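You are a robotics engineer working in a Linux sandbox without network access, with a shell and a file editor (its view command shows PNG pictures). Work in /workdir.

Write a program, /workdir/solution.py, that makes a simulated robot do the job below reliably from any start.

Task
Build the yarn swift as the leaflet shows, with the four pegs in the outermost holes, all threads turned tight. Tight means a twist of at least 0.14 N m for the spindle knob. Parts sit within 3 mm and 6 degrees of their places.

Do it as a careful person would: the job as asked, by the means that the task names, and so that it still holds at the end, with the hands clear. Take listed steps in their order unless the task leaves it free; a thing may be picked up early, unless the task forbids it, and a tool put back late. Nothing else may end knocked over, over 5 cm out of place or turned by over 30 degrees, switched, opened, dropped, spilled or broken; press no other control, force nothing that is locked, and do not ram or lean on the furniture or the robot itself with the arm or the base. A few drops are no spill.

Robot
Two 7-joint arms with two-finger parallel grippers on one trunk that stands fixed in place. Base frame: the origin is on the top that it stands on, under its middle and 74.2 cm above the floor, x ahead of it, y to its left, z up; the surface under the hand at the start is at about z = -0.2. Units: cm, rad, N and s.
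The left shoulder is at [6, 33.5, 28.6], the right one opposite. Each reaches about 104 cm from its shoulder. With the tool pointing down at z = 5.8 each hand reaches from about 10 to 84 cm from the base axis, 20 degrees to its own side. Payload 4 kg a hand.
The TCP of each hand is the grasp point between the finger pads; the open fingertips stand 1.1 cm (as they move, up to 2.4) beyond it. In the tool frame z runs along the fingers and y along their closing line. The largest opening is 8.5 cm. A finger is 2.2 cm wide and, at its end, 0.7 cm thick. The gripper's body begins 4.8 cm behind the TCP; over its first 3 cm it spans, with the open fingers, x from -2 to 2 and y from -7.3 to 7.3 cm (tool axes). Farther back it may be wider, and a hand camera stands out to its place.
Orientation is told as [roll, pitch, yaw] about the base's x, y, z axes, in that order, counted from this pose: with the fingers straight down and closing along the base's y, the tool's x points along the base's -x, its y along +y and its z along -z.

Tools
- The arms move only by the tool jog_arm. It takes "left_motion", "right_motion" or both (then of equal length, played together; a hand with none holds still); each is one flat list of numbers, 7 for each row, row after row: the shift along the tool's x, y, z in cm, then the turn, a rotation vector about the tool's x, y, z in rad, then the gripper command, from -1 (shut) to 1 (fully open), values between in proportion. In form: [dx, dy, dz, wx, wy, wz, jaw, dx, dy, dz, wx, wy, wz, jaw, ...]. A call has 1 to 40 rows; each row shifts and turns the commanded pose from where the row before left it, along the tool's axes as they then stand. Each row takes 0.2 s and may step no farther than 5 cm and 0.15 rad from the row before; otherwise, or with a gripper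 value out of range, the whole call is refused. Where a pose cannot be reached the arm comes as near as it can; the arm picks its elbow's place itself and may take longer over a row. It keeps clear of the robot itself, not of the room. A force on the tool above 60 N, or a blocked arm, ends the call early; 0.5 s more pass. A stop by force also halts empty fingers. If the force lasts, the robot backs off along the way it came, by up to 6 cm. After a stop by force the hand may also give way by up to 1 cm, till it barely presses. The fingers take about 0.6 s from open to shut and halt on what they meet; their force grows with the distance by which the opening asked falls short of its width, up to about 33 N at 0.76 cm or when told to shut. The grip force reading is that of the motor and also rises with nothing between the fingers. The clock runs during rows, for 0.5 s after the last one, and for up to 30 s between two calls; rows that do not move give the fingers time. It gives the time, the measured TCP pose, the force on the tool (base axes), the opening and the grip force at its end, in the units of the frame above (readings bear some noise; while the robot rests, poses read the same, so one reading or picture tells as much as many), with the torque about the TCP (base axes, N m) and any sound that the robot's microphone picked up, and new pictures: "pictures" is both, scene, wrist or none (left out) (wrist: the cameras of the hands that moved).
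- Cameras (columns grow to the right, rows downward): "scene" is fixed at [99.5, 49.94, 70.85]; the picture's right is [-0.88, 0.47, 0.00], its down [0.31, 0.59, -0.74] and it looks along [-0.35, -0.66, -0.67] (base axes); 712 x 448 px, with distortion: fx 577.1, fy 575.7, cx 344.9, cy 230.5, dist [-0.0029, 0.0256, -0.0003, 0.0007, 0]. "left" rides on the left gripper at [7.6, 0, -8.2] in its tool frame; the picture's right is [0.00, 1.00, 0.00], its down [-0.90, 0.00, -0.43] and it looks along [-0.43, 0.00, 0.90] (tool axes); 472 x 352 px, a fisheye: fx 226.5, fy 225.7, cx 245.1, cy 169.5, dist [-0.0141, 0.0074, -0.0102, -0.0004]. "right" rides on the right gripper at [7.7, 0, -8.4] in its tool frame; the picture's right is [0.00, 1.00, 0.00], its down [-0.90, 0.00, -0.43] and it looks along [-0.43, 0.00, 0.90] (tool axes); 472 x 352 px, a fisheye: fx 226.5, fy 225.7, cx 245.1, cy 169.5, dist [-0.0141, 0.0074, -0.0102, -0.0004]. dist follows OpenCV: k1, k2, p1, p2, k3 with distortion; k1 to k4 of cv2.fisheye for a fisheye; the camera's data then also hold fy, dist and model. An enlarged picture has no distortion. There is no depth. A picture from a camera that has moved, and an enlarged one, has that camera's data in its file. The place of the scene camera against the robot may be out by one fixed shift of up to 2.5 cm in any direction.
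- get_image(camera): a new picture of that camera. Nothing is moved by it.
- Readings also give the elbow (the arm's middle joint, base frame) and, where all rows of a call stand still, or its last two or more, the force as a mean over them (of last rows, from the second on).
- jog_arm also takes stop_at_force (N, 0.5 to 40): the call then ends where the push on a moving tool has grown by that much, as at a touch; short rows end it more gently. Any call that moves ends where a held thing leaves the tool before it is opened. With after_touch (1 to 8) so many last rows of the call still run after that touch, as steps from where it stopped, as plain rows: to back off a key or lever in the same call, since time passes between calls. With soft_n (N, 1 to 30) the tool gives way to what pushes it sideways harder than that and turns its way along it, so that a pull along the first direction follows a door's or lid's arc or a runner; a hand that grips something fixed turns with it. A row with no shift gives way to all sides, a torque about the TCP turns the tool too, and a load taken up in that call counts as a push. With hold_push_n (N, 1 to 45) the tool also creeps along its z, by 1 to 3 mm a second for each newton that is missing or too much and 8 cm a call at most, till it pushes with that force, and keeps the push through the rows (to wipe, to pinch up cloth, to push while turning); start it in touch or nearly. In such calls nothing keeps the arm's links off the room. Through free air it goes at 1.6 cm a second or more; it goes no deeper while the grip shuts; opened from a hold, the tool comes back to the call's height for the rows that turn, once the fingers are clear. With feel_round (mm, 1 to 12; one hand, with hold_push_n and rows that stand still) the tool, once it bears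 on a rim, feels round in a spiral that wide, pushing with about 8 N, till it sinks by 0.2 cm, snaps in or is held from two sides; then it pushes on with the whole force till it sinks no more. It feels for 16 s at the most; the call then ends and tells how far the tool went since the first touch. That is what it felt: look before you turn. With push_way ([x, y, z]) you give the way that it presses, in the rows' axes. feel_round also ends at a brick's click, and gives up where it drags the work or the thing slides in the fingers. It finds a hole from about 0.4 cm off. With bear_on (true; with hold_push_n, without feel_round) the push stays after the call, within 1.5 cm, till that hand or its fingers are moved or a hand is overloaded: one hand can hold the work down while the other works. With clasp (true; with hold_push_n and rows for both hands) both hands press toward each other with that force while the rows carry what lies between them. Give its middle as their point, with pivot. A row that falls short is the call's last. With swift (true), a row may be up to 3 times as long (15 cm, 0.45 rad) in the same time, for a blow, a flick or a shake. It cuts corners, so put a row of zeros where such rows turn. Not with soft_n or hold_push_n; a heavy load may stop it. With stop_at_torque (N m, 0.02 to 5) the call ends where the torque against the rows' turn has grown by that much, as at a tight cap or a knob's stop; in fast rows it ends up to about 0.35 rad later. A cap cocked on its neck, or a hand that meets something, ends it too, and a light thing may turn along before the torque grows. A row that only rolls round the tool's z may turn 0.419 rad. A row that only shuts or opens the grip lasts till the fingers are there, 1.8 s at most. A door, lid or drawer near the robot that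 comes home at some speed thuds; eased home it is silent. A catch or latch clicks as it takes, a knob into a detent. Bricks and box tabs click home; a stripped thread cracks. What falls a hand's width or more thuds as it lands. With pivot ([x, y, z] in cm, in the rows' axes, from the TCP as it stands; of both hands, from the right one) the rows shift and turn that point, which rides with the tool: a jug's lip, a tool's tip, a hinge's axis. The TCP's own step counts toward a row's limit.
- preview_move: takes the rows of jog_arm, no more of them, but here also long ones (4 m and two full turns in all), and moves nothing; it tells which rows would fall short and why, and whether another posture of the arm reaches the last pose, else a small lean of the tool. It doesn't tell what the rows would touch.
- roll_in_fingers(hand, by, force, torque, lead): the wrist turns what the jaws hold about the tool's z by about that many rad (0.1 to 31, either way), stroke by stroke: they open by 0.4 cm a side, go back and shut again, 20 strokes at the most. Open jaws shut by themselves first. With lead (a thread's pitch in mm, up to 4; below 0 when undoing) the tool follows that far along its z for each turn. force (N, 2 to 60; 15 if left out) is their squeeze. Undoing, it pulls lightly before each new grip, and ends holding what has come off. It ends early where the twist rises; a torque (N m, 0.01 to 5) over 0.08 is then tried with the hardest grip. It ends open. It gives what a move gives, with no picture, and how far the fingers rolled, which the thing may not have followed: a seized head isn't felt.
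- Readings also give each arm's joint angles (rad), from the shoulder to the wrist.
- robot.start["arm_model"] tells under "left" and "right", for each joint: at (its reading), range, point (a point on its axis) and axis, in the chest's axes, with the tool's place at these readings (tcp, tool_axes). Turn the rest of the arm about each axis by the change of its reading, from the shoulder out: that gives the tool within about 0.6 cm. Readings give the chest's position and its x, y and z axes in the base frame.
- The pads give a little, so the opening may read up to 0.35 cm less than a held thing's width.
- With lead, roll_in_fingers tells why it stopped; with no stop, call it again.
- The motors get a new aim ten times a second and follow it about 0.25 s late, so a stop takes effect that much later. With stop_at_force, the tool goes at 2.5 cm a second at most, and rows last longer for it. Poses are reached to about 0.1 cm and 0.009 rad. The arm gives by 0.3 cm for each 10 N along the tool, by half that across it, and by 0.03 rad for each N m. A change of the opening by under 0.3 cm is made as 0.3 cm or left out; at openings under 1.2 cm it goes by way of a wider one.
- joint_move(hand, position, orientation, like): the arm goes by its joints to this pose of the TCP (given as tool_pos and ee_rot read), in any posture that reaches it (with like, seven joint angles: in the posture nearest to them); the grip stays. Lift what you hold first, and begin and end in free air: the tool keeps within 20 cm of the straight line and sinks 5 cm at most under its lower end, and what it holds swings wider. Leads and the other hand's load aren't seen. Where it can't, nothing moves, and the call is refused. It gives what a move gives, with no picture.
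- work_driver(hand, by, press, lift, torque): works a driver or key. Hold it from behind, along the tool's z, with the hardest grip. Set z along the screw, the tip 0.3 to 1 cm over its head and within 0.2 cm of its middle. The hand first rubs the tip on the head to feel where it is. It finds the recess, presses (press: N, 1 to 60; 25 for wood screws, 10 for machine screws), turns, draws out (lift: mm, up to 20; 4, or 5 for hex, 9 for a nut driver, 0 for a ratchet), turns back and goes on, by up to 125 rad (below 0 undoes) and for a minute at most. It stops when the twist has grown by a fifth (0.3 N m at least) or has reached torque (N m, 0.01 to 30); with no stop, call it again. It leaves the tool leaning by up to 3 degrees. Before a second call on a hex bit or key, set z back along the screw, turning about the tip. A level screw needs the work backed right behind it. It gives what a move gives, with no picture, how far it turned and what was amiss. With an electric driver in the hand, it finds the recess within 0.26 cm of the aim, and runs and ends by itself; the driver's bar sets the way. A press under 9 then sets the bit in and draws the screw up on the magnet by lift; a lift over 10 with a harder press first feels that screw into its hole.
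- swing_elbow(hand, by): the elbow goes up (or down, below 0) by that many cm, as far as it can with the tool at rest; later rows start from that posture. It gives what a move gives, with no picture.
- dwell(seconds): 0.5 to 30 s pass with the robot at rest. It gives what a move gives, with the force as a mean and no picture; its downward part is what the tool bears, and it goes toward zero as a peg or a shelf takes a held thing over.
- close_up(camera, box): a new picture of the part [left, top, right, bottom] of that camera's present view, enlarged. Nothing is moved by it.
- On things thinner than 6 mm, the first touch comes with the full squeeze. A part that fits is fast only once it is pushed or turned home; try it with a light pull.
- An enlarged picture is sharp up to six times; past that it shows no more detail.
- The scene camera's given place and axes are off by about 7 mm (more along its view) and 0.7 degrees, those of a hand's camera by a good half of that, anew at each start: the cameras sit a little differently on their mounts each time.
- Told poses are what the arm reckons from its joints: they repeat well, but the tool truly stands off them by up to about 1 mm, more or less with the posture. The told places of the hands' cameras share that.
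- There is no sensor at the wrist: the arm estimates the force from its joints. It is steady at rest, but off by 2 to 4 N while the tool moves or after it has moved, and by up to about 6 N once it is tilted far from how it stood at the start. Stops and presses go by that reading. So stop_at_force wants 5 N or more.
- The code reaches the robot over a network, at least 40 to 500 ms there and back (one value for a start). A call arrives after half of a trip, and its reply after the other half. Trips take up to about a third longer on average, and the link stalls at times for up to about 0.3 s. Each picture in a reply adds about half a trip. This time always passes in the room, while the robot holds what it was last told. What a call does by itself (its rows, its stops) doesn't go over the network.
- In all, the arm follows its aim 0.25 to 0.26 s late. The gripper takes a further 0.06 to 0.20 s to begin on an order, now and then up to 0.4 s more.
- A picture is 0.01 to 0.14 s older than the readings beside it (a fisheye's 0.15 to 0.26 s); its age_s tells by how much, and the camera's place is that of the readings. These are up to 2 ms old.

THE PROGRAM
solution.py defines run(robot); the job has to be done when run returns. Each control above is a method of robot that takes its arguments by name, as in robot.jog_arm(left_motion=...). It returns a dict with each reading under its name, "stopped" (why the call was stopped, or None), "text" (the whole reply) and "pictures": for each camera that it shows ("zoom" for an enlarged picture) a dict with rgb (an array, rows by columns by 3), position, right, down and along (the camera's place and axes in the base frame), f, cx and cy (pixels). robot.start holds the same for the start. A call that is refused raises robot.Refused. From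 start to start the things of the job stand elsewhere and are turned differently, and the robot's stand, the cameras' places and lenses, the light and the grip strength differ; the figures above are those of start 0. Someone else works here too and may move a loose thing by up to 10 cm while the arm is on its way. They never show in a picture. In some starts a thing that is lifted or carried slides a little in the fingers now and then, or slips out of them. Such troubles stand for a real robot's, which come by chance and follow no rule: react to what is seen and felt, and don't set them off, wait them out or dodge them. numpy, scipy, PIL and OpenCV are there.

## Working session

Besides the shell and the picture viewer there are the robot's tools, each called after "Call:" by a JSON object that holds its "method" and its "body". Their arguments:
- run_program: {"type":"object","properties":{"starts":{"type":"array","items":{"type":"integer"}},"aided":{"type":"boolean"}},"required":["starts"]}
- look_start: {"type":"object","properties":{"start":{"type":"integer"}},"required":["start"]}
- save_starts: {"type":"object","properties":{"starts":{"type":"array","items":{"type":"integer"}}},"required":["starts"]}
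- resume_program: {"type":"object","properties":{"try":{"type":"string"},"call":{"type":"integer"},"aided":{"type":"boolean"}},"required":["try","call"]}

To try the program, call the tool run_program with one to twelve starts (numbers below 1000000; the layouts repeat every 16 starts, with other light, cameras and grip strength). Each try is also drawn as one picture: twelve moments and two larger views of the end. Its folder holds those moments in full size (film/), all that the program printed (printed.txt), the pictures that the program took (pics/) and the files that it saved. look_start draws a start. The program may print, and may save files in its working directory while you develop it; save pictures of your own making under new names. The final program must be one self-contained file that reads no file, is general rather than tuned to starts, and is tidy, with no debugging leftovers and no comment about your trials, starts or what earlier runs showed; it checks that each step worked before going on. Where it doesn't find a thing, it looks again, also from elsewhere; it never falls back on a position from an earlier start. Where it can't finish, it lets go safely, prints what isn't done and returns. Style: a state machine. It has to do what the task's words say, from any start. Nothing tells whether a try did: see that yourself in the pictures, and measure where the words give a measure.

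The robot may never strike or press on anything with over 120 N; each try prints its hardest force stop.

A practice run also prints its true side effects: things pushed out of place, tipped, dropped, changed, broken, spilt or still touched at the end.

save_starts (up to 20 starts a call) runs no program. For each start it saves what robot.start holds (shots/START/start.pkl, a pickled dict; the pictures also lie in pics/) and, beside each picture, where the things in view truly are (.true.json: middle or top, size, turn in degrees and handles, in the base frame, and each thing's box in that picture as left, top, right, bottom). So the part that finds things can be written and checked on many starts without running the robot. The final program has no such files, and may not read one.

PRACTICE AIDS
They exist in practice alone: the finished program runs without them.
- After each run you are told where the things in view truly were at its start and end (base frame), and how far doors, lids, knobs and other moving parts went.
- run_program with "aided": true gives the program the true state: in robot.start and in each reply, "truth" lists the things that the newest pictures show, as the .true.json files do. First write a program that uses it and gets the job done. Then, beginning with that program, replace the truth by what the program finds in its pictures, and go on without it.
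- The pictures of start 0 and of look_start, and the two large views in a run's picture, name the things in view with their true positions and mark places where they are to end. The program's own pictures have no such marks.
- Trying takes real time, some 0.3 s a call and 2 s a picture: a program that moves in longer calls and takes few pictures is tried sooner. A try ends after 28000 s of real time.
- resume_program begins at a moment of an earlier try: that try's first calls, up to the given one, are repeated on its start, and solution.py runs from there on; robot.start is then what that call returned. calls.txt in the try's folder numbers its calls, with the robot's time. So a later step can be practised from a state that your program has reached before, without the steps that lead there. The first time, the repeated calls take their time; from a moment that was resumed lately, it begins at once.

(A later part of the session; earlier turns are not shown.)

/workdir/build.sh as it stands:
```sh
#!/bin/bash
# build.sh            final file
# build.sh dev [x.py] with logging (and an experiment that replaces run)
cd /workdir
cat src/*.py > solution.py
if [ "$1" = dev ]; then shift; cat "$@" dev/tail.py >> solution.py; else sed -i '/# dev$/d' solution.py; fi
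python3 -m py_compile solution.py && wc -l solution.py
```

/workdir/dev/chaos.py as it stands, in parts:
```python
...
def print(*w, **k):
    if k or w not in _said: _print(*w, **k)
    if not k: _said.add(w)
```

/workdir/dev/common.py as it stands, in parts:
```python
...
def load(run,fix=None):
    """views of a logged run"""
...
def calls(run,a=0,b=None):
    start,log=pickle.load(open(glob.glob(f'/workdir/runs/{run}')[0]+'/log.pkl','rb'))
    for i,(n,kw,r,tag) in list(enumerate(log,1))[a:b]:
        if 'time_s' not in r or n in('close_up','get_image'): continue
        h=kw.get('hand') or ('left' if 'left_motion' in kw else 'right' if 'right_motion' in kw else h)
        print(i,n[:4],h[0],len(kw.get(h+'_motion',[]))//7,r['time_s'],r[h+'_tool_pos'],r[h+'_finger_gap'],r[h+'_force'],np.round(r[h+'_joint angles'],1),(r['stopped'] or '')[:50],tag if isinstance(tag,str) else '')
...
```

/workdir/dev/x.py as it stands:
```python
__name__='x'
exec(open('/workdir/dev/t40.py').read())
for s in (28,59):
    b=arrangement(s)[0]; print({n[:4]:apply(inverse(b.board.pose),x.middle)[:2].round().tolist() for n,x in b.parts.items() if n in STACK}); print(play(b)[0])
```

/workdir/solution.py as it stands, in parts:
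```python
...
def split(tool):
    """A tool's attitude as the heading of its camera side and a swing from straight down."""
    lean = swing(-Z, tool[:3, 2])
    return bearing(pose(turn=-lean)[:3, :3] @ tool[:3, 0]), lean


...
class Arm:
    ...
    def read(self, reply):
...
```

```bash
cd /workdir && ./build.sh && cp -r src bak/src_058 && cp solution.py bak/solution_058.py
grep -nE "note\(|# dev|truth|open\(|pickle|TODO" solution.py; awk 'length>130{print FILENAME": "FNR}' solution.py
python3 - <<'E'
import ast,collections,builtins
src=open('/workdir/solution.py').read(); t=ast.parse(src)
used=collections.Counter()
for n in ast.walk(t):
    if isinstance(n,ast.Name) and isinstance(n.ctx,ast.Load): used[n.id]+=1
    if isinstance(n,ast.Attribute) and isinstance(n.ctx,ast.Load): used[n.attr]+=1
defs=set()
for n in ast.walk(t):
    if isinstance(n,(ast.FunctionDef,ast.ClassDef)): defs.add(n.name)
    if isinstance(n,ast.Name) and isinstance(n.ctx,ast.Store): defs.add(n.id)
    if isinstance(n,ast.Attribute) and isinstance(n.ctx,ast.Store): defs.add(n.attr)
    if isinstance(n,ast.alias): defs.add((n.asname or n.name).split('.')[0])
    if isinstance(n,ast.arg): defs.add(n.arg)
print('unused',sorted(d for d in defs if not used[d]))
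print('undefined',sorted({n.id for n in ast.walk(t) if isinstance(n,ast.Name) and n.id not in defs and not hasattr(builtins,n.id)}))
E
grep -n "#" solution.py | grep -v -- "-----" | cut -c1-160
```

```text
2085 solution.py
1153:    def way_into_open(self, name):
1424:    body, relief, way, plans = bench.parts[name], bench.relief(name), bench.way_into_open(name), []
unused ['_', '__init__']
undefined ['trouble']
433:        # A patterned floor may fill the picture's upper part, so the smoothest of the rest counts too.
623:        # Few edges, or loosely matched ones, are borne out by chance more easily.
671:        # Stripes match an outline along one direction only, so the weaker direction counts too.
720:# Lower and upper bounds of colours, as View.colour_at tells them.
818:        # A lying part has much the same outline when turned by right angles.
1026:# The leaflet: height of each part's seat on the spindle (at scale 1) and its turn against the base.
1394:    # A part at the end of the arms' reach is gripped as if it leaned less away from them, or even
1395:    # towards them; it settles when let go.
1659:    # ---- states
1796:            # A peg's head is so near the camera that framing it with a margin would undo the enlargement.
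1856:            # The torque reading has an offset, which shows once the fingers are open.
1864:            # While the wrist has room the pads go back into the same flutes, else it winds back.
1867:            # Bearing down has left the commanded pose too low, so that is set right at a height.
1962:    # ---- what the states share
```

Call:
{"method": "run_program", "body": {"starts": [503,504,505,506,507,508,509,510,511,512,513,514]}}

```text
start 503: the program ran to its end; ended at 1155 s after 529 calls; force stops 0; side effects: none; picture: runs/058_start503/film.png
truly, at the start (base frame, cm): cross foot middle [75.1, -31.2, 1.4], turned -94.0 degrees; spacer bush middle [63.3, -13.3, 2.0], turned 15.0 degrees; dark swift arm middle [54.2, -26.5, 1.6], turned 95.0 degrees; pale swift arm middle [48.4, -32.0, 1.6], turned 91.0 degrees; nylon collar middle [65.9, -29.4, 1.1], turned 144.0 degrees; yarn peg middle [63.7, 27.9, 6.2], turned 95.0 degrees; yarn peg middle [57.2, 27.3, 6.2], turned 95.0 degrees; yarn peg middle [50.7, 26.8, 6.2], turned 95.0 degrees; yarn peg middle [44.2, 26.2, 6.2], turned 95.0 degrees; spindle knob middle [62.3, -8.2, 1.7], turned 2.0 degrees; swift base middle [55.7, 6.4, 4.9], turned 95.0 degrees; yarn swift leaflet middle [26.5, -22.2, 13.4], turned 93.0 degrees; yarn swift project board middle [56.8, -7.5, 1.1], turned 95.0 degrees; duster middle [34.6, 46.7, 1.2], its own corners [[40.5, 45.2, 0.9], [39.2, 53.2, -0.2], [27.1, 39.5, -0.2], [32.9, 32.8, 0.0]], 32% lying open
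truly, at the end (base frame, cm): cross foot middle [55.8, 6.4, 1.6], turned -176.0 degrees; spacer bush middle [55.8, 6.4, 3.8], turned 61.0 degrees; dark swift arm middle [55.8, 6.4, 6.1], turned -41.0 degrees; pale swift arm middle [55.8, 6.4, 6.0], turned 49.0 degrees; nylon collar middle [55.7, 6.4, 7.4], turned 178.0 degrees; yarn peg middle [43.1, 17.3, 10.7], turned 139.0 degrees; yarn peg middle [66.8, 19.1, 10.7], turned 124.0 degrees; yarn peg middle [44.8, -6.3, 10.7], turned 4.0 degrees; yarn peg middle [68.5, -4.5, 10.7], turned 19.0 degrees; spindle knob middle [55.8, 6.4, 9.1], turned -93.0 degrees; duster middle [34.6, 46.7, 1.2], its own corners [[40.5, 45.2, 0.9], [39.2, 53.2, -0.2], [27.1, 39.5, -0.2], [32.9, 32.8, 0.0]], 32% lying open; purple band t-shirt middle [43.4, -68.4, 4.1], its own corners (two of the hem, then the upper outer ends) [[56.4, -67.4, 0.2], [42.8, -70.9, -0.1], [52.6, -55.3, -0.2], [51.8, -74.1, -0.2]], the middle of its top edge [30.4, -66.6, 0.2], 13% lying open; yarn swift leaflet middle [26.5, -22.2, 13.4], turned 93.0 degrees
The swift is built.

start 504: the program ran to its end; ended at 1214 s after 539 calls; force stops 0; side effects: none; picture: runs/058_start504/film.png
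truly, at the start (base frame, cm): cross foot middle [76.6, -3.9, 0.6], turned -89.0 degrees; spacer bush middle [64.7, -0.4, 1.4], turned -126.0 degrees; dark swift arm middle [54.3, -22.2, 1.0], turned 91.0 degrees; pale swift arm middle [47.0, -10.8, 1.0], turned -94.0 degrees; nylon collar middle [62.7, -31.5, 0.5], turned 172.0 degrees; yarn peg middle [69.9, 36.3, 5.7], turned 90.0 degrees; yarn peg middle [63.3, 36.3, 5.7], turned 90.0 degrees; yarn peg middle [56.8, 36.3, 5.7], turned 90.0 degrees; yarn peg middle [50.3, 36.4, 5.7], turned 90.0 degrees; spindle knob middle [68.1, -11.0, 1.1], turned 73.0 degrees; yarn swift leaflet middle [27.4, -16.8, 12.7], turned 99.0 degrees; swift base middle [60.1, 15.7, 4.4], turned 90.0 degrees; yarn swift project board middle [60.1, 1.7, 0.5], turned 90.0 degrees
truly, at the end (base frame, cm): cross foot middle [60.2, 15.6, 1.0], turned -179.0 degrees; dark swift arm middle [60.2, 15.6, 5.5], turned 136.0 degrees; pale swift arm middle [60.2, 15.6, 5.5], turned 46.0 degrees; nylon collar middle [60.2, 15.6, 6.9], turned -143.0 degrees; yarn peg middle [71.9, 27.6, 10.1], turned 91.0 degrees; yarn peg middle [48.2, 27.4, 10.1], turned 16.0 degrees; yarn peg middle [72.2, 3.9, 10.1], turned 15.0 degrees; yarn peg middle [48.5, 3.7, 10.1], turned 76.0 degrees; spindle knob middle [60.2, 15.6, 8.5], turned 133.0 degrees; purple band t-shirt middle [41.5, -57.8, 3.5], its own corners (two of the hem, then the upper outer ends) [[54.6, -57.9, -0.4], [40.7, -60.3, -0.7], [51.8, -45.6, -0.8], [49.4, -64.2, -0.8]], the middle of its top edge [28.7, -54.9, -0.4], 13% lying open; duster middle [42.5, 57.6, 0.6], its own corners [[48.2, 55.6, 0.4], [47.6, 63.8, -0.8], [34.4, 51.1, -0.8], [39.6, 43.9, -0.6]], 32% lying open
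The swift is built.

start 505: the program ran to its end; ended at 1010 s after 482 calls; force stops 0; side effects: none; picture: runs/058_start505/film.png
truly, at the start (base frame, cm): cross foot middle [80.2, -20.7, 1.8], turned -56.0 degrees; spacer bush middle [65.9, -17.2, 2.2], turned 13.0 degrees; dark swift arm middle [60.0, -23.3, 1.8], turned 135.0 degrees; pale swift arm middle [54.9, -28.5, 1.8], turned 135.0 degrees; nylon collar middle [55.9, 1.1, 1.3], turned -45.0 degrees; yarn peg middle [30.7, 26.6, 6.7], turned 135.0 degrees; yarn peg middle [25.9, 21.7, 6.7], turned 135.0 degrees; yarn peg middle [21.1, 16.8, 6.7], turned 135.0 degrees; yarn peg middle [16.2, 12.0, 6.7], turned 135.0 degrees; spindle knob middle [52.0, -7.6, 1.9], turned 18.0 degrees; yarn swift leaflet middle [36.3, -39.8, 12.5], turned 130.0 degrees; swift base middle [38.9, 4.0, 5.3], turned 135.0 degrees; yarn swift project board middle [49.3, -6.4, 1.3], turned 135.0 degrees
truly, at the end (base frame, cm): cross foot middle [38.9, 3.9, 1.8], turned -137.0 degrees; spacer bush middle [38.9, 3.9, 4.1], turned 146.0 degrees; dark swift arm middle [38.9, 3.9, 6.5], turned 178.0 degrees; pale swift arm middle [38.9, 3.9, 6.5], turned -92.0 degrees; nylon collar middle [38.9, 3.9, 7.9], turned -47.0 degrees; yarn peg middle [21.3, 4.5, 11.4], turned 58.0 degrees; yarn peg middle [39.4, 21.4, 11.4], turned 103.0 degrees; yarn peg middle [38.4, -13.7, 11.3], turned 103.0 degrees; yarn peg middle [56.5, 3.3, 11.4], turned 133.0 degrees; spindle knob middle [38.9, 3.9, 9.7], turned -111.0 degrees; yarn swift leaflet middle [36.3, -39.8, 12.5], turned 130.0 degrees
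The swift is built.

start 506: the program ran to its end; ended at 1170 s after 552 calls; force stops 0; side effects: none; picture: runs/058_start506/film.png
truly, at the start (base frame, cm): cross foot middle [67.4, -26.7, 1.2], turned 87.0 degrees; spacer bush middle [70.0, -3.7, 1.6], turned -48.0 degrees; dark swift arm middle [51.7, -17.7, 1.2], turned 89.0 degrees; pale swift arm middle [46.2, -20.3, 1.2], turned 87.0 degrees; nylon collar middle [61.5, -21.0, 0.7], turned -95.0 degrees; yarn peg middle [70.1, 32.0, 5.9], turned 87.0 degrees; yarn peg middle [63.6, 32.3, 5.9], turned 87.0 degrees; yarn peg middle [57.1, 32.7, 5.9], turned 87.0 degrees; yarn peg middle [50.5, 33.0, 5.9], turned 87.0 degrees; spindle knob middle [61.1, -30.0, 1.3], turned -79.0 degrees; yarn swift leaflet middle [27.9, -21.3, 11.6], turned 92.0 degrees; swift base middle [59.2, 11.8, 4.5], turned 87.0 degrees; yarn swift project board middle [58.4, -2.3, 0.7], turned 87.0 degrees
truly, at the end (base frame, cm): cross foot middle [59.5, 11.7, 1.2], turned 173.0 degrees; spacer bush middle [59.5, 11.7, 3.4], turned 23.0 degrees; dark swift arm middle [59.4, 11.7, 5.7], turned -52.0 degrees; pale swift arm middle [59.4, 11.7, 5.6], turned -142.0 degrees; nylon collar middle [59.5, 11.7, 7.1], turned -69.0 degrees; yarn peg middle [49.0, 24.9, 10.3], turned 113.0 degrees; yarn peg middle [72.6, 22.2, 10.3], turned 54.0 degrees; yarn peg middle [46.2, 1.3, 10.3], turned -22.0 degrees; yarn peg middle [69.9, -1.5, 10.3], turned 113.0 degrees; spindle knob middle [59.5, 11.7, 8.7], turned 33.0 degrees; purple band t-shirt middle [36.7, -60.7, 3.7], its own corners (two of the hem, then the upper outer ends) [[49.7, -61.4, -0.3], [35.8, -63.1, -0.5], [47.6, -49.0, -0.6], [44.2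, -67.5, -0.6]], the middle of its top edge [24.0, -57.1, -0.2], 13% lying open; duster middle [43.9, 54.6, 0.8], its own corners [[49.5, 52.2, 0.5], [49.4, 60.4, -0.6], [35.5, 48.4, -0.6], [40.3, 41.0, -0.5]], 32% lying open; yarn swift leaflet middle [27.9, -21.3, 11.6], turned 92.0 degrees
The swift is built.

start 507: the program ran to its end; ended at 1097 s after 570 calls; force stops 0; side effects: wj amp knob on the floor; picture: runs/058_start507/film.png
truly, at the start (base frame, cm): cross foot middle [69.0, -27.5, 1.1], turned 95.0 degrees; spacer bush middle [63.3, -25.4, 1.5], turned 112.0 degrees; dark swift arm middle [50.7, -5.9, 1.1], turned -84.0 degrees; pale swift arm middle [46.4, -24.3, 1.1], turned 95.0 degrees; nylon collar middle [72.8, -15.0, 0.7], turned 158.0 degrees; yarn peg middle [62.8, 32.7, 6.0], turned 95.0 degrees; yarn peg middle [56.1, 32.1, 6.0], turned 95.0 degrees; yarn peg middle [49.4, 31.4, 6.0], turned 95.0 degrees; yarn peg middle [42.7, 30.8, 6.0], turned 95.0 degrees; spindle knob middle [61.3, -15.5, 1.2], turned 126.0 degrees; swift base middle [54.8, 10.4, 4.6], turned 95.0 degrees; yarn swift leaflet middle [25.9, -23.8, 12.3], turned 103.0 degrees; yarn swift project board middle [56.1, -4.0, 0.7], turned 95.0 degrees; duster middle [33.3, 50.0, 0.7], its own corners [[39.3, 48.5, 0.4], [37.9, 56.6, -0.7], [25.9, 42.7, -0.7], [31.8, 36.1, -0.5]], 32% lying open
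truly, at the end (base frame, cm): cross foot middle [55.0, 10.6, 1.1], turned -178.0 degrees; spacer bush middle [55.1, 10.6, 3.5], turned 149.0 degrees; dark swift arm middle [55.1, 10.6, 5.8], turned -43.0 degrees; pale swift arm middle [55.0, 10.6, 5.8], turned 48.0 degrees; nylon collar middle [55.0, 10.6, 7.2], turned 170.0 degrees; yarn peg middle [42.2, 22.3, 10.6], turned 62.0 degrees; yarn peg middle [66.8, 23.5, 10.6], turned 48.0 degrees; yarn peg middle [43.3, -2.2, 10.6], turned -27.0 degrees; yarn peg middle [67.9, -1.1, 10.6], turned 18.0 degrees; spindle knob middle [55.0, 10.6, 8.9], turned 103.0 degrees; purple band t-shirt middle [43.3, -65.0, 3.6], its own corners (two of the hem, then the upper outer ends) [[56.3, -63.8, -0.3], [42.8, -67.5, -0.6], [52.4, -51.8, -0.7], [51.8, -70.6, -0.7]], the middle of its top edge [30.3, -63.3, -0.3], 13% lying open; duster middle [33.3, 50.0, 0.7], its own corners [[39.3, 48.5, 0.4], [37.9, 56.6, -0.7], [25.9, 42.7, -0.7], [31.8, 36.1, -0.5]], 32% lying open; yarn swift leaflet middle [25.9, -23.8, 12.3], turned 103.0 degrees
The swift is built.

start 508: the program ran to its end; ended at 982 s after 490 calls; force stops 0; side effects: none; picture: runs/058_start508/film.png
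truly, at the start (base frame, cm): cross foot middle [72.8, -4.4, 1.0], turned 91.0 degrees; spacer bush middle [70.8, 11.7, 1.8], turned 38.0 degrees; dark swift arm middle [65.3, 2.8, 1.4], turned 93.0 degrees; pale swift arm middle [45.0, -1.9, 1.4], turned 85.0 degrees; nylon collar middle [59.9, -8.4, 0.9], turned 32.0 degrees; yarn peg middle [65.4, 45.3, 6.1], turned 91.0 degrees; yarn peg middle [58.8, 45.2, 6.1], turned 91.0 degrees; yarn peg middle [52.2, 45.1, 6.1], turned 91.0 degrees; yarn peg middle [45.7, 45.0, 6.1], turned 91.0 degrees; spindle knob middle [53.0, -18.4, 1.5], turned -148.0 degrees; yarn swift leaflet middle [22.1, 0.6, 12.3], turned 73.0 degrees; swift base middle [55.8, 24.3, 4.8], turned 91.0 degrees; yarn swift project board middle [56.0, 10.2, 0.9], turned 91.0 degrees
truly, at the end (base frame, cm): cross foot middle [56.0, 24.2, 1.4], turned 2.0 degrees; spacer bush middle [56.0, 24.2, 3.7], turned 54.0 degrees; dark swift arm middle [56.0, 24.1, 5.9], turned -43.0 degrees; pale swift arm middle [56.0, 24.2, 5.9], turned -133.0 degrees; nylon collar middle [56.0, 24.2, 7.3], turned 62.0 degrees; yarn peg middle [67.5, 36.5, 10.6], turned 62.0 degrees; yarn peg middle [43.7, 35.7, 10.6], turned 92.0 degrees; yarn peg middle [68.3, 12.6, 10.6], turned 107.0 degrees; yarn peg middle [44.5, 11.8, 10.6], turned 47.0 degrees; spindle knob middle [56.0, 24.2, 9.0], turned -111.0 degrees; purple band t-shirt middle [38.2, -49.5, 3.9], its own corners (two of the hem, then the upper outer ends) [[51.2, -49.4, 0.0], [37.4, -52.0, -0.3], [48.3, -37.1, -0.4], [46.2, -55.8, -0.4]], the middle of its top edge [25.3, -46.8, 0.0], 13% lying open; duster middle [37.6, 66.0, 1.0], its own corners [[43.4, 64.0, 0.8], [42.8, 72.1, -0.4], [29.7,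 59.3, -0.4], [35.0, 52.2, -0.2]], 32% lying open; swift base middle [56.0, 24.2, 4.8], turned 91.0 degrees
The swift is built.

start 509: the program ran to its end; ended at 1140 s after 560 calls; force stops 0; side effects: none; picture: runs/058_start509/film.png
truly, at the start (base frame, cm): cross foot middle [66.9, -27.3, 1.4], turned 81.0 degrees; spacer bush middle [75.4, -10.2, 1.0], turned -83.0 degrees; dark swift arm middle [52.6, -16.5, 1.4], turned 88.0 degrees; pale swift arm middle [45.6, -16.2, 1.4], turned 88.0 degrees; nylon collar middle [62.1, 0.4, 0.9], turned 119.0 degrees; yarn peg middle [68.5, 36.2, 6.1], turned 88.0 degrees; yarn peg middle [62.0, 36.4, 6.1], turned 88.0 degrees; yarn peg middle [55.5, 36.7, 6.1], turned 88.0 degrees; yarn peg middle [49.0, 36.9, 6.1], turned 88.0 degrees; spindle knob middle [59.9, -15.4, 1.5], turned -94.0 degrees; yarn swift leaflet middle [22.1, -4.1, 13.1], turned 101.0 degrees; swift base middle [58.0, 15.9, 4.7], turned 88.0 degrees; yarn swift project board middle [57.5, 2.0, 0.9], turned 88.0 degrees; duster middle [41.9, 58.5, 1.0], its own corners [[47.6, 56.3, 0.8], [47.3, 64.4, -0.4], [33.6, 52.3, -0.4], [38.6, 44.9, -0.2]], 32% lying open
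truly, at the end (base frame, cm): cross foot middle [58.1, 15.5, 1.4], turned -30.0 degrees; spacer bush middle [58.1, 15.5, 3.6], turned -137.0 degrees; dark swift arm middle [58.1, 15.5, 5.9], turned 107.0 degrees; pale swift arm middle [58.0, 15.5, 5.9], turned -163.0 degrees; nylon collar middle [58.1, 15.5, 7.2], turned 102.0 degrees; yarn peg middle [53.1, 31.5, 10.5], turned 122.0 degrees; yarn peg middle [74.0, 20.5, 10.5], turned 48.0 degrees; yarn peg middle [42.0, 10.6, 10.5], turned -43.0 degrees; yarn peg middle [63.0, -0.5, 10.5], turned 107.0 degrees; spindle knob middle [58.1, 15.5, 8.9], turned -67.0 degrees; purple band t-shirt middle [36.8, -56.8, 3.9], its own corners (two of the hem, then the upper outer ends) [[49.8, -57.4, 0.0], [35.9, -59.3, -0.3], [47.5, -45.0, -0.4], [44.5, -63.5, -0.4]], the middle of its top edge [24.1, -53.5, 0.0], 13% lying open; duster middle [41.9, 58.5, 1.0], its own corners [[47.6, 56.3, 0.8], [47.3, 64.4, -0.4], [33.6, 52.3, -0.4], [38.6, 44.9, -0.2]], 32% lying open
The swift is built.

start 510: the program ran to its end; ended at 1925 s after 795 calls; force stops 0; side effects: none; picture: runs/058_start510/film.png
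truly, at the start (base frame, cm): cross foot middle [68.0, -36.4, 1.6], turned 90.0 degrees; spacer bush middle [63.5, -27.3, 2.0], turned 80.0 degrees; dark swift arm middle [53.4, -31.1, 1.6], turned 90.0 degrees; pale swift arm middle [46.4, -31.1, 1.6], turned 90.0 degrees; nylon collar middle [61.3, -14.1, 1.2], turned -64.0 degrees; yarn peg middle [67.9, 22.7, 6.4], turned 90.0 degrees; yarn peg middle [61.3, 22.7, 6.4], turned 90.0 degrees; yarn peg middle [54.7, 22.8, 6.4], turned 90.0 degrees; yarn peg middle [48.1, 22.8, 6.4], turned 90.0 degrees; spindle knob middle [73.2, -27.7, 1.7], turned 34.0 degrees; yarn swift leaflet middle [27.7, -31.4, 13.6], turned 93.0 degrees; yarn swift project board middle [57.8, -12.3, 1.2], turned 90.0 degrees; swift base middle [57.9, 1.8, 5.0], turned 90.0 degrees; duster middle [40.5, 43.7, 1.3], its own corners [[46.2, 41.6, 1.0], [45.7, 49.8, -0.2], [32.4, 37.2, -0.2], [37.6, 30.0, 0.0]], 32% lying open
truly, at the end (base frame, cm): cross foot middle [57.9, 1.8, 1.6], turned 176.0 degrees; spacer bush middle [58.0, 1.8, 3.9], turned 79.0 degrees; dark swift arm middle [57.8, 1.8, 6.2], turned -48.0 degrees; pale swift arm middle [57.8, 1.8, 6.1], turned 42.0 degrees; nylon collar middle [57.9, 1.7, 7.6], turned -116.0 degrees; yarn peg middle [70.5, 13.1, 10.9], turned 87.0 degrees; yarn peg middle [45.2, -9.5, 10.9], turned 27.0 degrees; yarn peg middle [46.6, 14.4, 10.9], turned -151.0 degrees; yarn peg middle [69.1, -10.9, 10.9], turned 57.0 degrees; spindle knob middle [57.9, 1.8, 9.3], turned 13.0 degrees; duster middle [40.5, 43.7, 1.3], its own corners [[46.2, 41.6, 1.0], [45.7, 49.8, -0.2], [32.4, 37.2, -0.2], [37.6, 30.0, 0.0]], 32% lying open; yarn swift leaflet middle [27.7, -31.4, 13.6], turned 93.0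 degrees; purple band t-shirt middle [38.9, -71.7, 4.1], its own corners (two of the hem, then the upper outer ends) [[52.0, -71.8, 0.2], [38.2, -74.2, -0.1], [49.3, -59.5, -0.1], [46.8, -78.2, -0.1]], the middle of its top edge [26.1, -68.8, 0.3], 13% lying open
peg 2: stopped in row 5 (left hand): the held thing left the tool; the commanded pose is now the measured one
The swift is built.

start 511: the program ran to its end; ended at 1128 s after 485 calls; force stops 0; side effects: none; picture: runs/058_start511/film.png
truly, at the start (base frame, cm): cross foot middle [70.2, -17.9, 1.4], turned 97.0 degrees; spacer bush middle [61.4, 8.1, 1.8], turned -30.0 degrees; dark swift arm middle [54.3, -14.3, 1.4], turned 97.0 degrees; pale swift arm middle [46.9, -15.2, 1.4], turned 97.0 degrees; nylon collar middle [59.1, 2.0, 0.9], turned 162.0 degrees; yarn peg middle [62.6, 43.8, 6.3], turned 97.0 degrees; yarn peg middle [55.7, 43.0, 6.3], turned 97.0 degrees; yarn peg middle [48.8, 42.2, 6.3], turned 97.0 degrees; yarn peg middle [41.9, 41.4, 6.3], turned 97.0 degrees; spindle knob middle [59.9, -11.2, 1.5], turned -33.0 degrees; yarn swift leaflet middle [19.3, -4.1, 12.9], turned 101.0 degrees; yarn swift project board middle [56.5, 5.9, 0.9], turned 97.0 degrees; swift base middle [54.7, 20.7, 4.9], turned 97.0 degrees
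truly, at the end (base frame, cm): cross foot middle [55.0, 20.6, 1.4], turned 8.0 degrees; dark swift arm middle [55.0, 20.5, 6.1], turned 142.0 degrees; pale swift arm middle [55.0, 20.5, 6.1], turned -128.0 degrees; nylon collar middle [55.0, 20.6, 7.6], turned 177.0 degrees; yarn peg middle [65.9, 34.7, 11.1], turned 68.0 degrees; yarn peg middle [40.8, 31.5, 11.1], turned 67.0 degrees; yarn peg middle [69.1, 9.6, 11.1], turned 113.0 degrees; yarn peg middle [44.0, 6.4, 11.1], turned 68.0 degrees; spindle knob middle [55.0, 20.6, 9.4], turned 9.0 degrees; purple band t-shirt middle [44.9, -55.3, 3.8], its own corners (two of the hem, then the upper outer ends) [[57.9, -53.9, -0.2], [44.4, -57.8, -0.4], [53.7, -42.0, -0.5], [53.5, -60.8, -0.5]], the middle of its top edge [31.8, -53.9, -0.1], 13% lying open; duster middle [32.5, 59.5, 0.9], its own corners [[38.5, 58.1, 0.6], [37.0, 66.1, -0.5], [25.3, 52.0, -0.5], [31.3, 45.5, -0.4]], 32% lying open
The swift is built.

start 512: the program ran to its end; ended at 1111 s after 579 calls; force stops 0; side effects: none; picture: runs/058_start512/film.png
truly, at the start (base frame, cm): cross foot middle [76.2, -40.5, 1.6], turned 97.0 degrees; spacer bush middle [70.6, -10.2, 2.1], turned -25.0 degrees; dark swift arm middle [51.5, -20.7, 1.7], turned 90.0 degrees; pale swift arm middle [44.9, -25.6, 1.7], turned 94.0 degrees; nylon collar middle [68.0, -24.9, 1.2], turned -100.0 degrees; yarn peg middle [65.9, 24.7, 6.6], turned 93.0 degrees; yarn peg middle [59.1, 24.3, 6.6], turned 93.0 degrees; yarn peg middle [52.2, 23.9, 6.6], turned 93.0 degrees; yarn peg middle [45.4, 23.5, 6.6], turned 93.0 degrees; spindle knob middle [60.9, -38.3, 1.8], turned -6.0 degrees; yarn swift project board middle [57.8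, -12.2, 1.2], turned 93.0 degrees; yarn swift leaflet middle [24.7, -30.4, 12.9], turned 85.0 degrees; swift base middle [56.9, 2.5, 5.2], turned 93.0 degrees
truly, at the end (base frame, cm): cross foot middle [57.2, 2.4, 1.7], turned -177.0 degrees; spacer bush middle [57.2, 2.4, 4.1], turned 42.0 degrees; dark swift arm middle [57.2, 2.5, 6.4], turned -42.0 degrees; pale swift arm middle [57.2, 2.5, 6.4], turned 48.0 degrees; nylon collar middle [57.2, 2.4, 7.9], turned -72.0 degrees; yarn peg middle [44.1, 14.3, 11.3], turned 33.0 degrees; yarn peg middle [69.0, 15.4, 11.3], turned 124.0 degrees; yarn peg middle [45.4, -10.5, 11.3], turned 18.0 degrees; yarn peg middle [70.2, -9.3, 11.3], turned 47.0 degrees; spindle knob middle [57.2, 2.5, 9.6], turned -16.0 degrees; duster middle [36.9, 42.6, 1.3], its own corners [[42.8, 40.9, 1.0], [41.7, 49.1, -0.2], [29.2, 35.6, -0.2], [34.9, 28.7, 0.0]], 32% lying open; purple band t-shirt middle [42.9, -72.7, 4.1], its own corners (two of the hem, then the upper outer ends) [[55.9, -71.9, 0.2], [42.2, -75.2, -0.1], [52.4, -59.8, -0.1], [51.1, -78.6, -0.1]], the middle of its top edge [29.9, -70.6, 0.3], 13% lying open; yarn swift leaflet middle [24.7, -30.4, 12.9], turned 85.0 degrees
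The swift is built.

start 513: the program ran to its end; ended at 1081 s after 530 calls; force stops 0; side effects: none; picture: runs/058_start513/film.png
truly, at the start (base frame, cm): cross foot middle [69.9, -28.3, 1.2], turned 78.0 degrees; spacer bush middle [56.2, -13.5, 1.5], turned -63.0 degrees; dark swift arm middle [50.8, -20.2, 1.2], turned 86.0 degrees; pale swift arm middle [43.7, -19.7, 1.2], turned 86.0 degrees; nylon collar middle [56.9, -6.3, 0.7], turned -49.0 degrees; yarn peg middle [68.7, 32.6, 5.9], turned 86.0 degrees; yarn peg middle [62.1, 33.0, 5.9], turned 86.0 degrees; yarn peg middle [55.5, 33.5, 5.9], turned 86.0 degrees; yarn peg middle [49.0, 34.0, 5.9], turned 86.0 degrees; spindle knob middle [72.1, -11.0, 1.0], turned 67.0 degrees; swift base middle [57.4, 12.4, 4.5], turned 86.0 degrees; yarn swift leaflet middle [23.3, -4.4, 12.8], turned 90.0 degrees; yarn swift project board middle [56.4, -1.7, 0.7], turned 86.0 degrees; duster middle [42.7, 55.3, 0.8], its own corners [[48.3, 52.9, 0.5], [48.3, 61.1, -0.7], [34.2, 49.4, -0.7], [38.9, 41.8, -0.5]], 32% lying open
truly, at the end (base frame, cm): cross foot middle [57.6, 12.4, 1.2], turned -2.0 degrees; dark swift arm middle [57.6, 12.3, 5.7], turned 131.0 degrees; pale swift arm middle [57.6, 12.3, 5.7], turned 41.0 degrees; nylon collar middle [57.6, 12.3, 7.1], turned -36.0 degrees; yarn peg middle [70.4, 23.5, 10.4], turned 86.0 degrees; yarn peg middle [46.4, 25.1, 10.4], turned 86.0 degrees; yarn peg middle [68.8, -0.4, 10.4], turned 11.0 degrees; yarn peg middle [44.8, 1.2, 10.4], turned 71.0 degrees; spindle knob middle [57.6, 12.4, 8.8], turned 80.0 degrees; duster middle [42.7, 55.3, 0.8], its own corners [[48.3, 52.9, 0.5], [48.3, 61.1, -0.7], [34.2, 49.4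, -0.7], [38.9, 41.8, -0.5]], 32% lying open; purple band t-shirt middle [33.7, -59.8, 3.6], its own corners (two of the hem, then the upper outer ends) [[46.7, -60.7, -0.3], [32.7, -62.2, -0.6], [44.8, -48.3, -0.6], [41.1, -66.7, -0.6]], the middle of its top edge [21.1, -56.0, -0.2], 13% lying open
pale arm: stopped in row 5 (right hand): the held thing left the tool; the commanded pose is now the measured one
The swift is built.

start 514: the program ran to its end; ended at 1137 s after 539 calls; force stops 0; side effects: none; picture: runs/058_start514/film.png
truly, at the start (base frame, cm): cross foot middle [67.6, -18.8, 1.1], turned 92.0 degrees; spacer bush middle [53.0, -23.0, 1.4], turned 92.0 degrees; dark swift arm middle [53.4, 5.9, 1.1], turned 85.0 degrees; pale swift arm middle [46.0, -12.6, 1.1], turned 85.0 degrees; nylon collar middle [64.6, 7.2, 0.6], turned 50.0 degrees; yarn peg middle [71.4, 39.5, 5.8], turned 85.0 degrees; yarn peg middle [64.8, 40.0, 5.8], turned 85.0 degrees; yarn peg middle [58.3, 40.5, 5.8], turned 85.0 degrees; yarn peg middle [51.7, 41.1, 5.8], turned 85.0 degrees; spindle knob middle [59.2, -13.2, 1.2], turned -66.0 degrees; yarn swift leaflet middle [22.7, -3.9, 12.0], turned 77.0 degrees; swift base middle [59.9, 19.4, 4.4], turned 85.0 degrees; yarn swift project board middle [58.8, 5.3, 0.6], turned 85.0 degrees; duster middle [45.6, 62.4, 0.7], its own corners [[51.2, 59.9, 0.4], [51.3, 68.1, -0.8], [37.1, 56.5, -0.8], [41.7, 48.9, -0.6]], 32% lying open
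truly, at the end (base frame, cm): cross foot middle [59.9, 19.1, 1.1], turned -23.0 degrees; spacer bush middle [59.9, 19.0, 3.3], turned 134.0 degrees; dark swift arm middle [60.0, 19.1, 5.6], turned 114.0 degrees; pale swift arm middle [60.0, 19.1, 5.6], turned -156.0 degrees; nylon collar middle [59.9, 19.1, 7.0], turned 44.0 degrees; yarn peg middle [53.1, 34.6, 10.3], turned 114.0 degrees; yarn peg middle [75.5, 26.0, 10.3], turned 54.0 degrees; yarn peg middle [44.5, 12.2, 10.3], turned -36.0 degrees; yarn peg middle [66.9, 3.6, 10.3], turned 99.0 degrees; spindle knob middle [59.9, 19.1, 8.7], turned 142.0 degrees; purple band t-shirt middle [35.5, -52.6, 3.5], its own corners (two of the hem, then the upper outer ends) [[48.6, -53.7, -0.4], [34.6, -55.0, -0.7], [46.8, -41.2, -0.7], [42.9, -59.6, -0.7]], the middle of its top edge [23.0, -48.7, -0.3], 13% lying open; duster middle [45.6, 62.4, 0.7], its own corners [[51.2, 59.9, 0.4], [51.3, 68.1, -0.8], [37.1, 56.5, -0.8], [41.7, 48.9, -0.6]], 32% lying open
The swift is built.
```

View /workdir/runs/058_start509/film.png

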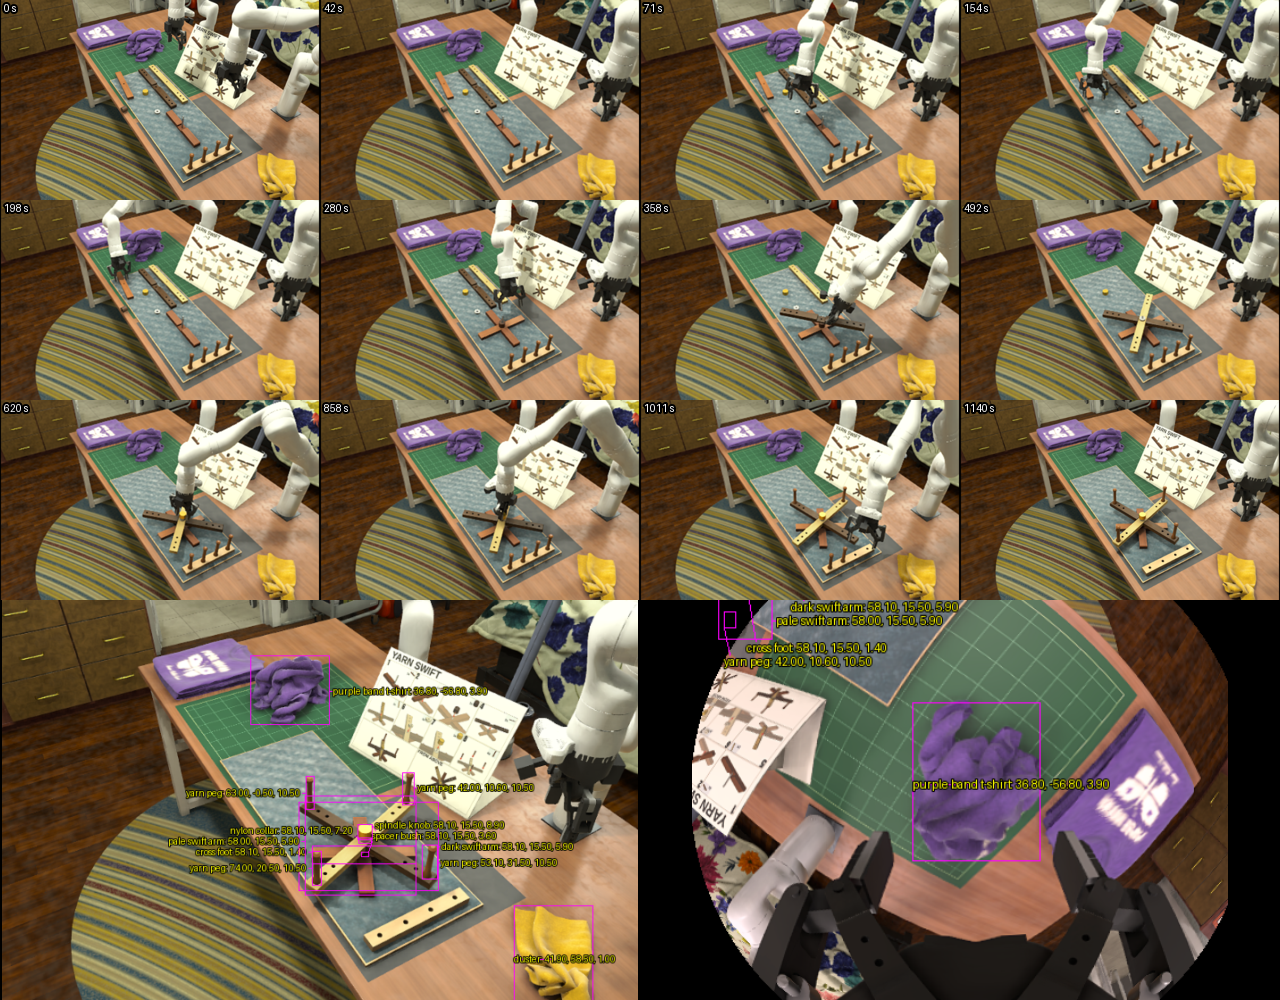

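```bash
cd /workdir && cat > dev/t73.py <<'E'
import pickle,numpy as np
np.set_printoptions(precision=2,suppress=True,linewidth=170)
J=pickle.load(open('/workdir/dev/joints.pkl','rb'))
def things(t): return t['things'] if isinstance(t,dict) else t
for run,L in J.items():
    last=None; ev=[]
    for i,(n,r,t) in enumerate(L,1):
        T={x['name']:x for x in things(r.get('truth') or [])}
        if 'swift base' in T:
            y=T['swift base']['yaw']
            if last is not None and abs((y-last+90)%180-90)>=2: ev.append((i,t,round((y-last+90)%180-90)))
            last=y
    if ev: print(run,ev)
E
python3 dev/t73.py | cut -c1-230; ./build.sh dev
```

```text
2142 solution.py
```

Call:
{"method": "run_program", "body": {"starts": [509,514], "aided": true}}

```text
start 509: the program ran to its end; ended at 1114 s after 555 calls; force stops 0; side effects: none; picture: runs/059_start509/film.png
truly, at the start (base frame, cm): cross foot middle [66.9, -27.3, 1.4], turned 81.0 degrees; spacer bush middle [75.4, -10.2, 1.0], turned -83.0 degrees; dark swift arm middle [52.6, -16.5, 1.4], turned 88.0 degrees; pale swift arm middle [45.6, -16.2, 1.4], turned 88.0 degrees; nylon collar middle [62.1, 0.4, 0.9], turned 119.0 degrees; yarn peg middle [68.5, 36.2, 6.1], turned 88.0 degrees; yarn peg middle [62.0, 36.4, 6.1], turned 88.0 degrees; yarn peg middle [55.5, 36.7, 6.1], turned 88.0 degrees; yarn peg middle [49.0, 36.9, 6.1], turned 88.0 degrees; spindle knob middle [59.9, -15.4, 1.5], turned -94.0 degrees; yarn swift leaflet middle [22.1, -4.1, 13.1], turned 101.0 degrees; swift base middle [58.0, 15.9, 4.7], turned 88.0 degrees; yarn swift project board middle [57.5, 2.0, 0.9], turned 88.0 degrees; duster middle [41.9, 58.5, 1.0], its own corners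 [[47.6, 56.3, 0.8], [47.3, 64.4, -0.4], [33.6, 52.3, -0.4], [38.6, 44.9, -0.2]], 32% lying open
truly, at the end (base frame, cm): cross foot middle [58.1, 15.6, 1.4], turned -6.0 degrees; dark swift arm middle [58.1, 15.6, 5.9], turned 129.0 degrees; pale swift arm middle [58.1, 15.6, 5.9], turned -141.0 degrees; nylon collar middle [58.0, 15.6, 7.2], turned 138.0 degrees; yarn peg middle [47.5, 28.6, 10.5], turned 40.0 degrees; yarn peg middle [71.0, 26.2, 10.5], turned 54.0 degrees; yarn peg middle [45.1, 5.0, 10.5], turned 39.0 degrees; yarn peg middle [68.7, 2.7, 10.5], turned 114.0 degrees; spindle knob middle [58.1, 15.6, 8.9], turned -54.0 degrees; purple band t-shirt middle [36.8, -56.8, 3.9], its own corners (two of the hem, then the upper outer ends) [[49.8, -57.4, 0.0], [35.9, -59.3, -0.3], [47.5, -45.0, -0.4], [44.5, -63.5, -0.4]], the middle of its top edge [24.1, -53.5, 0.0], 13% lying open; duster middle [41.9, 58.5, 1.0], its own corners [[47.6, 56.3, 0.8], [47.3, 64.4, -0.4], [33.6, 52.3, -0.4], [38.6, 44.9, -0.2]], 32% lying open
The swift is built.
real 1567 cpu 173 calls 555 from 3049

start 514: the program ran to its end; ended at 1118 s after 537 calls; force stops 0; side effects: none; picture: runs/059_start514/film.png
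truly, at the start (base frame, cm): cross foot middle [67.6, -18.8, 1.1], turned 92.0 degrees; spacer bush middle [53.0, -23.0, 1.4], turned 92.0 degrees; dark swift arm middle [53.4, 5.9, 1.1], turned 85.0 degrees; pale swift arm middle [46.0, -12.6, 1.1], turned 85.0 degrees; nylon collar middle [64.6, 7.2, 0.6], turned 50.0 degrees; yarn peg middle [71.4, 39.5, 5.8], turned 85.0 degrees; yarn peg middle [64.8, 40.0, 5.8], turned 85.0 degrees; yarn peg middle [58.3, 40.5, 5.8], turned 85.0 degrees; yarn peg middle [51.7, 41.1, 5.8], turned 85.0 degrees; spindle knob middle [59.2, -13.2, 1.2], turned -66.0 degrees; yarn swift leaflet middle [22.7, -3.9, 12.0], turned 77.0 degrees; swift base middle [59.9, 19.4, 4.4], turned 85.0 degrees; yarn swift project board middle [58.8, 5.3, 0.6], turned 85.0 degrees; duster middle [45.6, 62.4, 0.7], its own corners [[51.2, 59.9, 0.4], [51.3, 68.1, -0.8], [37.1, 56.5, -0.8], [41.7, 48.9, -0.6]], 32% lying open
truly, at the end (base frame, cm): cross foot middle [59.7, 19.3, 1.1], turned -3.0 degrees; dark swift arm middle [59.7, 19.2, 5.6], turned -49.0 degrees; pale swift arm middle [59.7, 19.3, 5.6], turned -139.0 degrees; nylon collar middle [59.7, 19.3, 7.0], turned 51.0 degrees; yarn peg middle [72.5, 30.5, 10.3], turned 71.0 degrees; yarn peg middle [48.5, 32.0, 10.3], turned 102.0 degrees; yarn peg middle [70.9, 6.5, 10.3], turned 26.0 degrees; yarn peg middle [47.0, 8.1, 10.3], turned 57.0 degrees; spindle knob middle [59.7, 19.3, 8.7], turned 153.0 degrees; purple band t-shirt middle [35.5, -52.6, 3.5], its own corners (two of the hem, then the upper outer ends) [[48.6, -53.7, -0.4], [34.6, -55.0, -0.7], [46.8, -41.2, -0.7], [42.9, -59.6, -0.7]], the middle of its top edge [23.0, -48.7, -0.3], 13% lying open; duster middle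 [45.6, 62.4, 0.7], its own corners [[51.2, 59.9, 0.4], [51.3, 68.1, -0.8], [37.1, 56.5, -0.8], [41.7, 48.9, -0.6]], 32% lying open
The swift is built.
real 1509 cpu 175 calls 537 from 3049
```

```bash
cd /workdir && cp bak/solution_058.py solution.py && cat > dev/t73.py <<'E'
import glob,pickle,numpy as np
np.set_printoptions(precision=2,suppress=True,linewidth=170)
def things(t): return t['things'] if isinstance(t,dict) else t
out={}
for f in sorted(glob.glob('/workdir/runs/0[345]*/log.pkl'))[-52:]:
    s,L=pickle.load(open(f,'rb')); run=f.split('/')[-2]
    out[run]=[(n,kw,{k:v for k,v in r.items() if k!='pictures'},t) for n,kw,r,t in L]
pickle.dump(out,open('/workdir/dev/joints.pkl','wb'))
for run,L in out.items():
    last=None; ev=[]
    for i,(n,kw,r,t) in enumerate(L,1):
        T={x['name']:x for x in things(r.get('truth') or [])}
        if 'swift base' in T:
            y=T['swift base']['yaw']
            if last is not None and abs((y-last+90)%180-90)>=2: ev.append((i,t,round((y-last+90)%180-90)))
            last=y
    if ev: print(run,ev)
E
python3 dev/t73.py | cut -c1-200
python3 - <<'E'
for s in (509,514):
    L=[l.split() for l in open(f'/workdir/runs/058_start{s}/calls.txt') if l[0].isdigit()]
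    d=[i for i,l in enumerate(L) if l[3]=='dwell']; e=d[-1]
    print(s,' '.join(f"{L[i][0]}:{L[i][3][:2]}{float(L[i][1])-float(L[i-1][1]):.1f}" for i in range(e-32,e+2)))
E
```

```text
035_start62 [(318, 'screw_on knob', 5), (327, 'screw_on knob', -4)]
035_start63 [(329, 'screw_on knob', -5)]
035_start64 [(343, 'screw_on knob', 5), (351, 'screw_on knob', 4), (359, 'screw_on knob', -9), (360, 'screw_on knob', -6), (367, 'screw_on knob', -4), (368, 'screw_on knob', -4)]
035_start65 [(341, 'screw_on knob', 2), (357, 'screw_on knob', 5), (365, 'screw_on knob', 4), (366, 'screw_on knob', -2), (374, 'screw_on knob', -4)]
035_start66 [(370, 'screw_on knob', 2), (379, 'screw_on knob', -2)]
035_start67 [(363, 'screw_on knob', -5)]
035_start68 [(372, 'screw_on knob', 4), (381, 'screw_on knob', -5), (388, 'screw_on knob', 3), (396, 'screw_on knob', 2), (405, 'screw_on knob', -3)]
035_start69 [(397, 'screw_on knob', 2), (405, 'screw_on knob', -5), (406, 'screw_on knob', -3), (414, 'screw_on knob', -2)]
035_start70 [(367, 'screw_on knob', -5), (374, 'screw_on knob', 4), (382, 'screw_on knob', 5), (391, 'screw_on knob', -2)]
035_start71 [(383, 'screw_on knob', 5), (391, 'screw_on knob', -6), (392, 'screw_on knob', -5), (399, 'screw_on knob', 4), (407, 'screw_on knob', 4), (415, 'screw_on knob', 4), (424, 'screw_on knob', 
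035_start72 [(375, 'screw_on knob', 2), (391, 'screw_on knob', 2), (399, 'screw_on knob', -2)]
035_start74 [(425, 'screw_on knob', 4), (433, 'screw_on knob', 5), (442, 'screw_on knob', -3), (449, 'screw_on knob', 4), (457, 'screw_on knob', 2), (466, 'screw_on knob', -3), (473, 'screw_on knob', 
036_start105 [(341, 'screw_on knob', 3), (356, 'screw_on knob', -4), (357, 'screw_on knob', -4), (364, 'screw_on knob', -5)]
036_start75 [(372, 'screw_on knob', -8), (373, 'screw_on knob', -2), (380, 'screw_on knob', -2)]
036_start76 [(404, 'screw_on knob', 5), (412, 'screw_on knob', -3)]
036_start77 [(384, 'screw_on knob', 2), (392, 'screw_on knob', -4)]
036_start80 [(367, 'screw_on knob', 4), (382, 'screw_on knob', -3)]
036_start81 [(324, 'screw_on knob', -8), (325, 'screw_on knob', -4), (332, 'screw_on knob', -6)]
036_start87 [(354, 'screw_on knob', 3)]
036_start88 [(410, 'screw_on knob', -3), (417, 'screw_on knob', -2)]
036_start90 [(352, 'screw_on knob', 2), (360, 'screw_on knob', -5)]
036_start93 [(402, 'screw_on knob', -4)]
043_start203 [(345, 'screw_on knob', 4), (353, 'screw_on knob', -5)]
043_start204 [(382, 'screw_on knob', 2), (390, 'screw_on knob', -2)]
043_start206 [(352, 'screw_on knob', 4), (360, 'screw_on knob', -2)]
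043_start900004 [(357, 'screw_on knob', 2), (365, 'screw_on knob', -5)]
046_start203 [(11, '', 3), (12, '', -5), (20, '', 4), (53, '', 2), (81, '', 2), (110, '', -5), (118, '', 10), (166, '', -2), (193, '', 4), (207, '', 2), (221, '', 2), (250, '', -2), (258, '', -5)]
047_start206 [(488, 'screw_on knob', -3)]
048_start66 [(538, 'screw_on knob', 4), (539, 'screw_on knob', -2), (546, 'screw_on knob', -5)]
048_start67 [(439, 'screw_on knob', 4), (440, 'screw_on knob', -2), (447, 'screw_on knob', -4)]
048_start69 [(531, 'screw_on knob', 3), (539, 'screw_on knob', -4)]
048_start75 [(436, 'screw_on knob', 2)]
053_start402 [(402, 'screw_on knob', 4), (410, 'screw_on knob', 5), (411, 'screw_on knob', -3)]
054_start321 [(372, 'screw_on knob', 3), (387, 'screw_on knob', -4)]
054_start402 [(390, 'screw_on knob', 4), (398, 'screw_on knob', -2)]
054_start407 [(374, 'screw_on knob', 3), (389, 'screw_on knob', -4)]
054_start409 [(393, 'screw_on knob', -8), (394, 'screw_on knob', -4)]
054_start410 [(380, 'screw_on knob', 2), (381, 'screw_on knob', -3), (388, 'screw_on knob', -4)]
055_start409 [(365, 'screw_on knob', 4), (366, 'screw_on knob', -3), (373, 'screw_on knob', -3)]
055_start410 [(354, 'screw_on knob', -3)]
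055_start411 [(334, 'screw_on knob', -2)]
055_start418 [(355, 'screw_on knob', 2), (363, 'screw_on knob', -2)]
055_start420 [(370, 'screw_on knob', 2), (378, 'screw_on knob', -2)]
059_start509 [(398, 'screw_on knob', 3), (399, 'screw_on knob', -2), (406, 'screw_on knob', -5)]
059_start514 [(380, 'screw_on knob', 3)]
509 373:jo1.8 374:dw1.6 375:jo7.8 376:jo1.0 377:jo1.5 378:jo8.1 379:jo2.0 380:dw1.6 381:jo1.4 382:dw1.6 383:jo1.2 384:jo1.0 385:jo1.2 386:jo1.5 387:jo2.0 388:dw1.6 389:jo1.5 390:dw1.6 391:jo1.2 392:jo0.9 393:jo1.7 394:jo3.4 395:jo2.0 396:dw1.6 397:jo1.5 398:dw1.5 399:jo1.3 400:jo1.0 401:jo1.1 402:jo2.0 403:dw1.6 404:jo1.7 405:dw1.6 406:jo1.0
514 361:jo1.7 362:dw1.7 363:jo7.9 364:jo1.0 365:jo1.6 366:jo10.2 367:jo2.1 368:dw1.7 369:jo1.6 370:dw1.7 371:jo7.9 372:jo1.0 373:jo1.8 374:jo8.3 375:jo2.0 376:dw1.7 377:jo1.5 378:dw1.6 379:jo7.9 380:jo1.1 381:jo1.7 382:jo2.8 383:jo2.0 384:dw1.7 385:jo1.5 386:dw1.6 387:jo1.3 388:jo1.1 389:jo1.2 390:jo2.1 391:dw1.7 392:jo1.6 393:dw1.7 394:jo1.1
```

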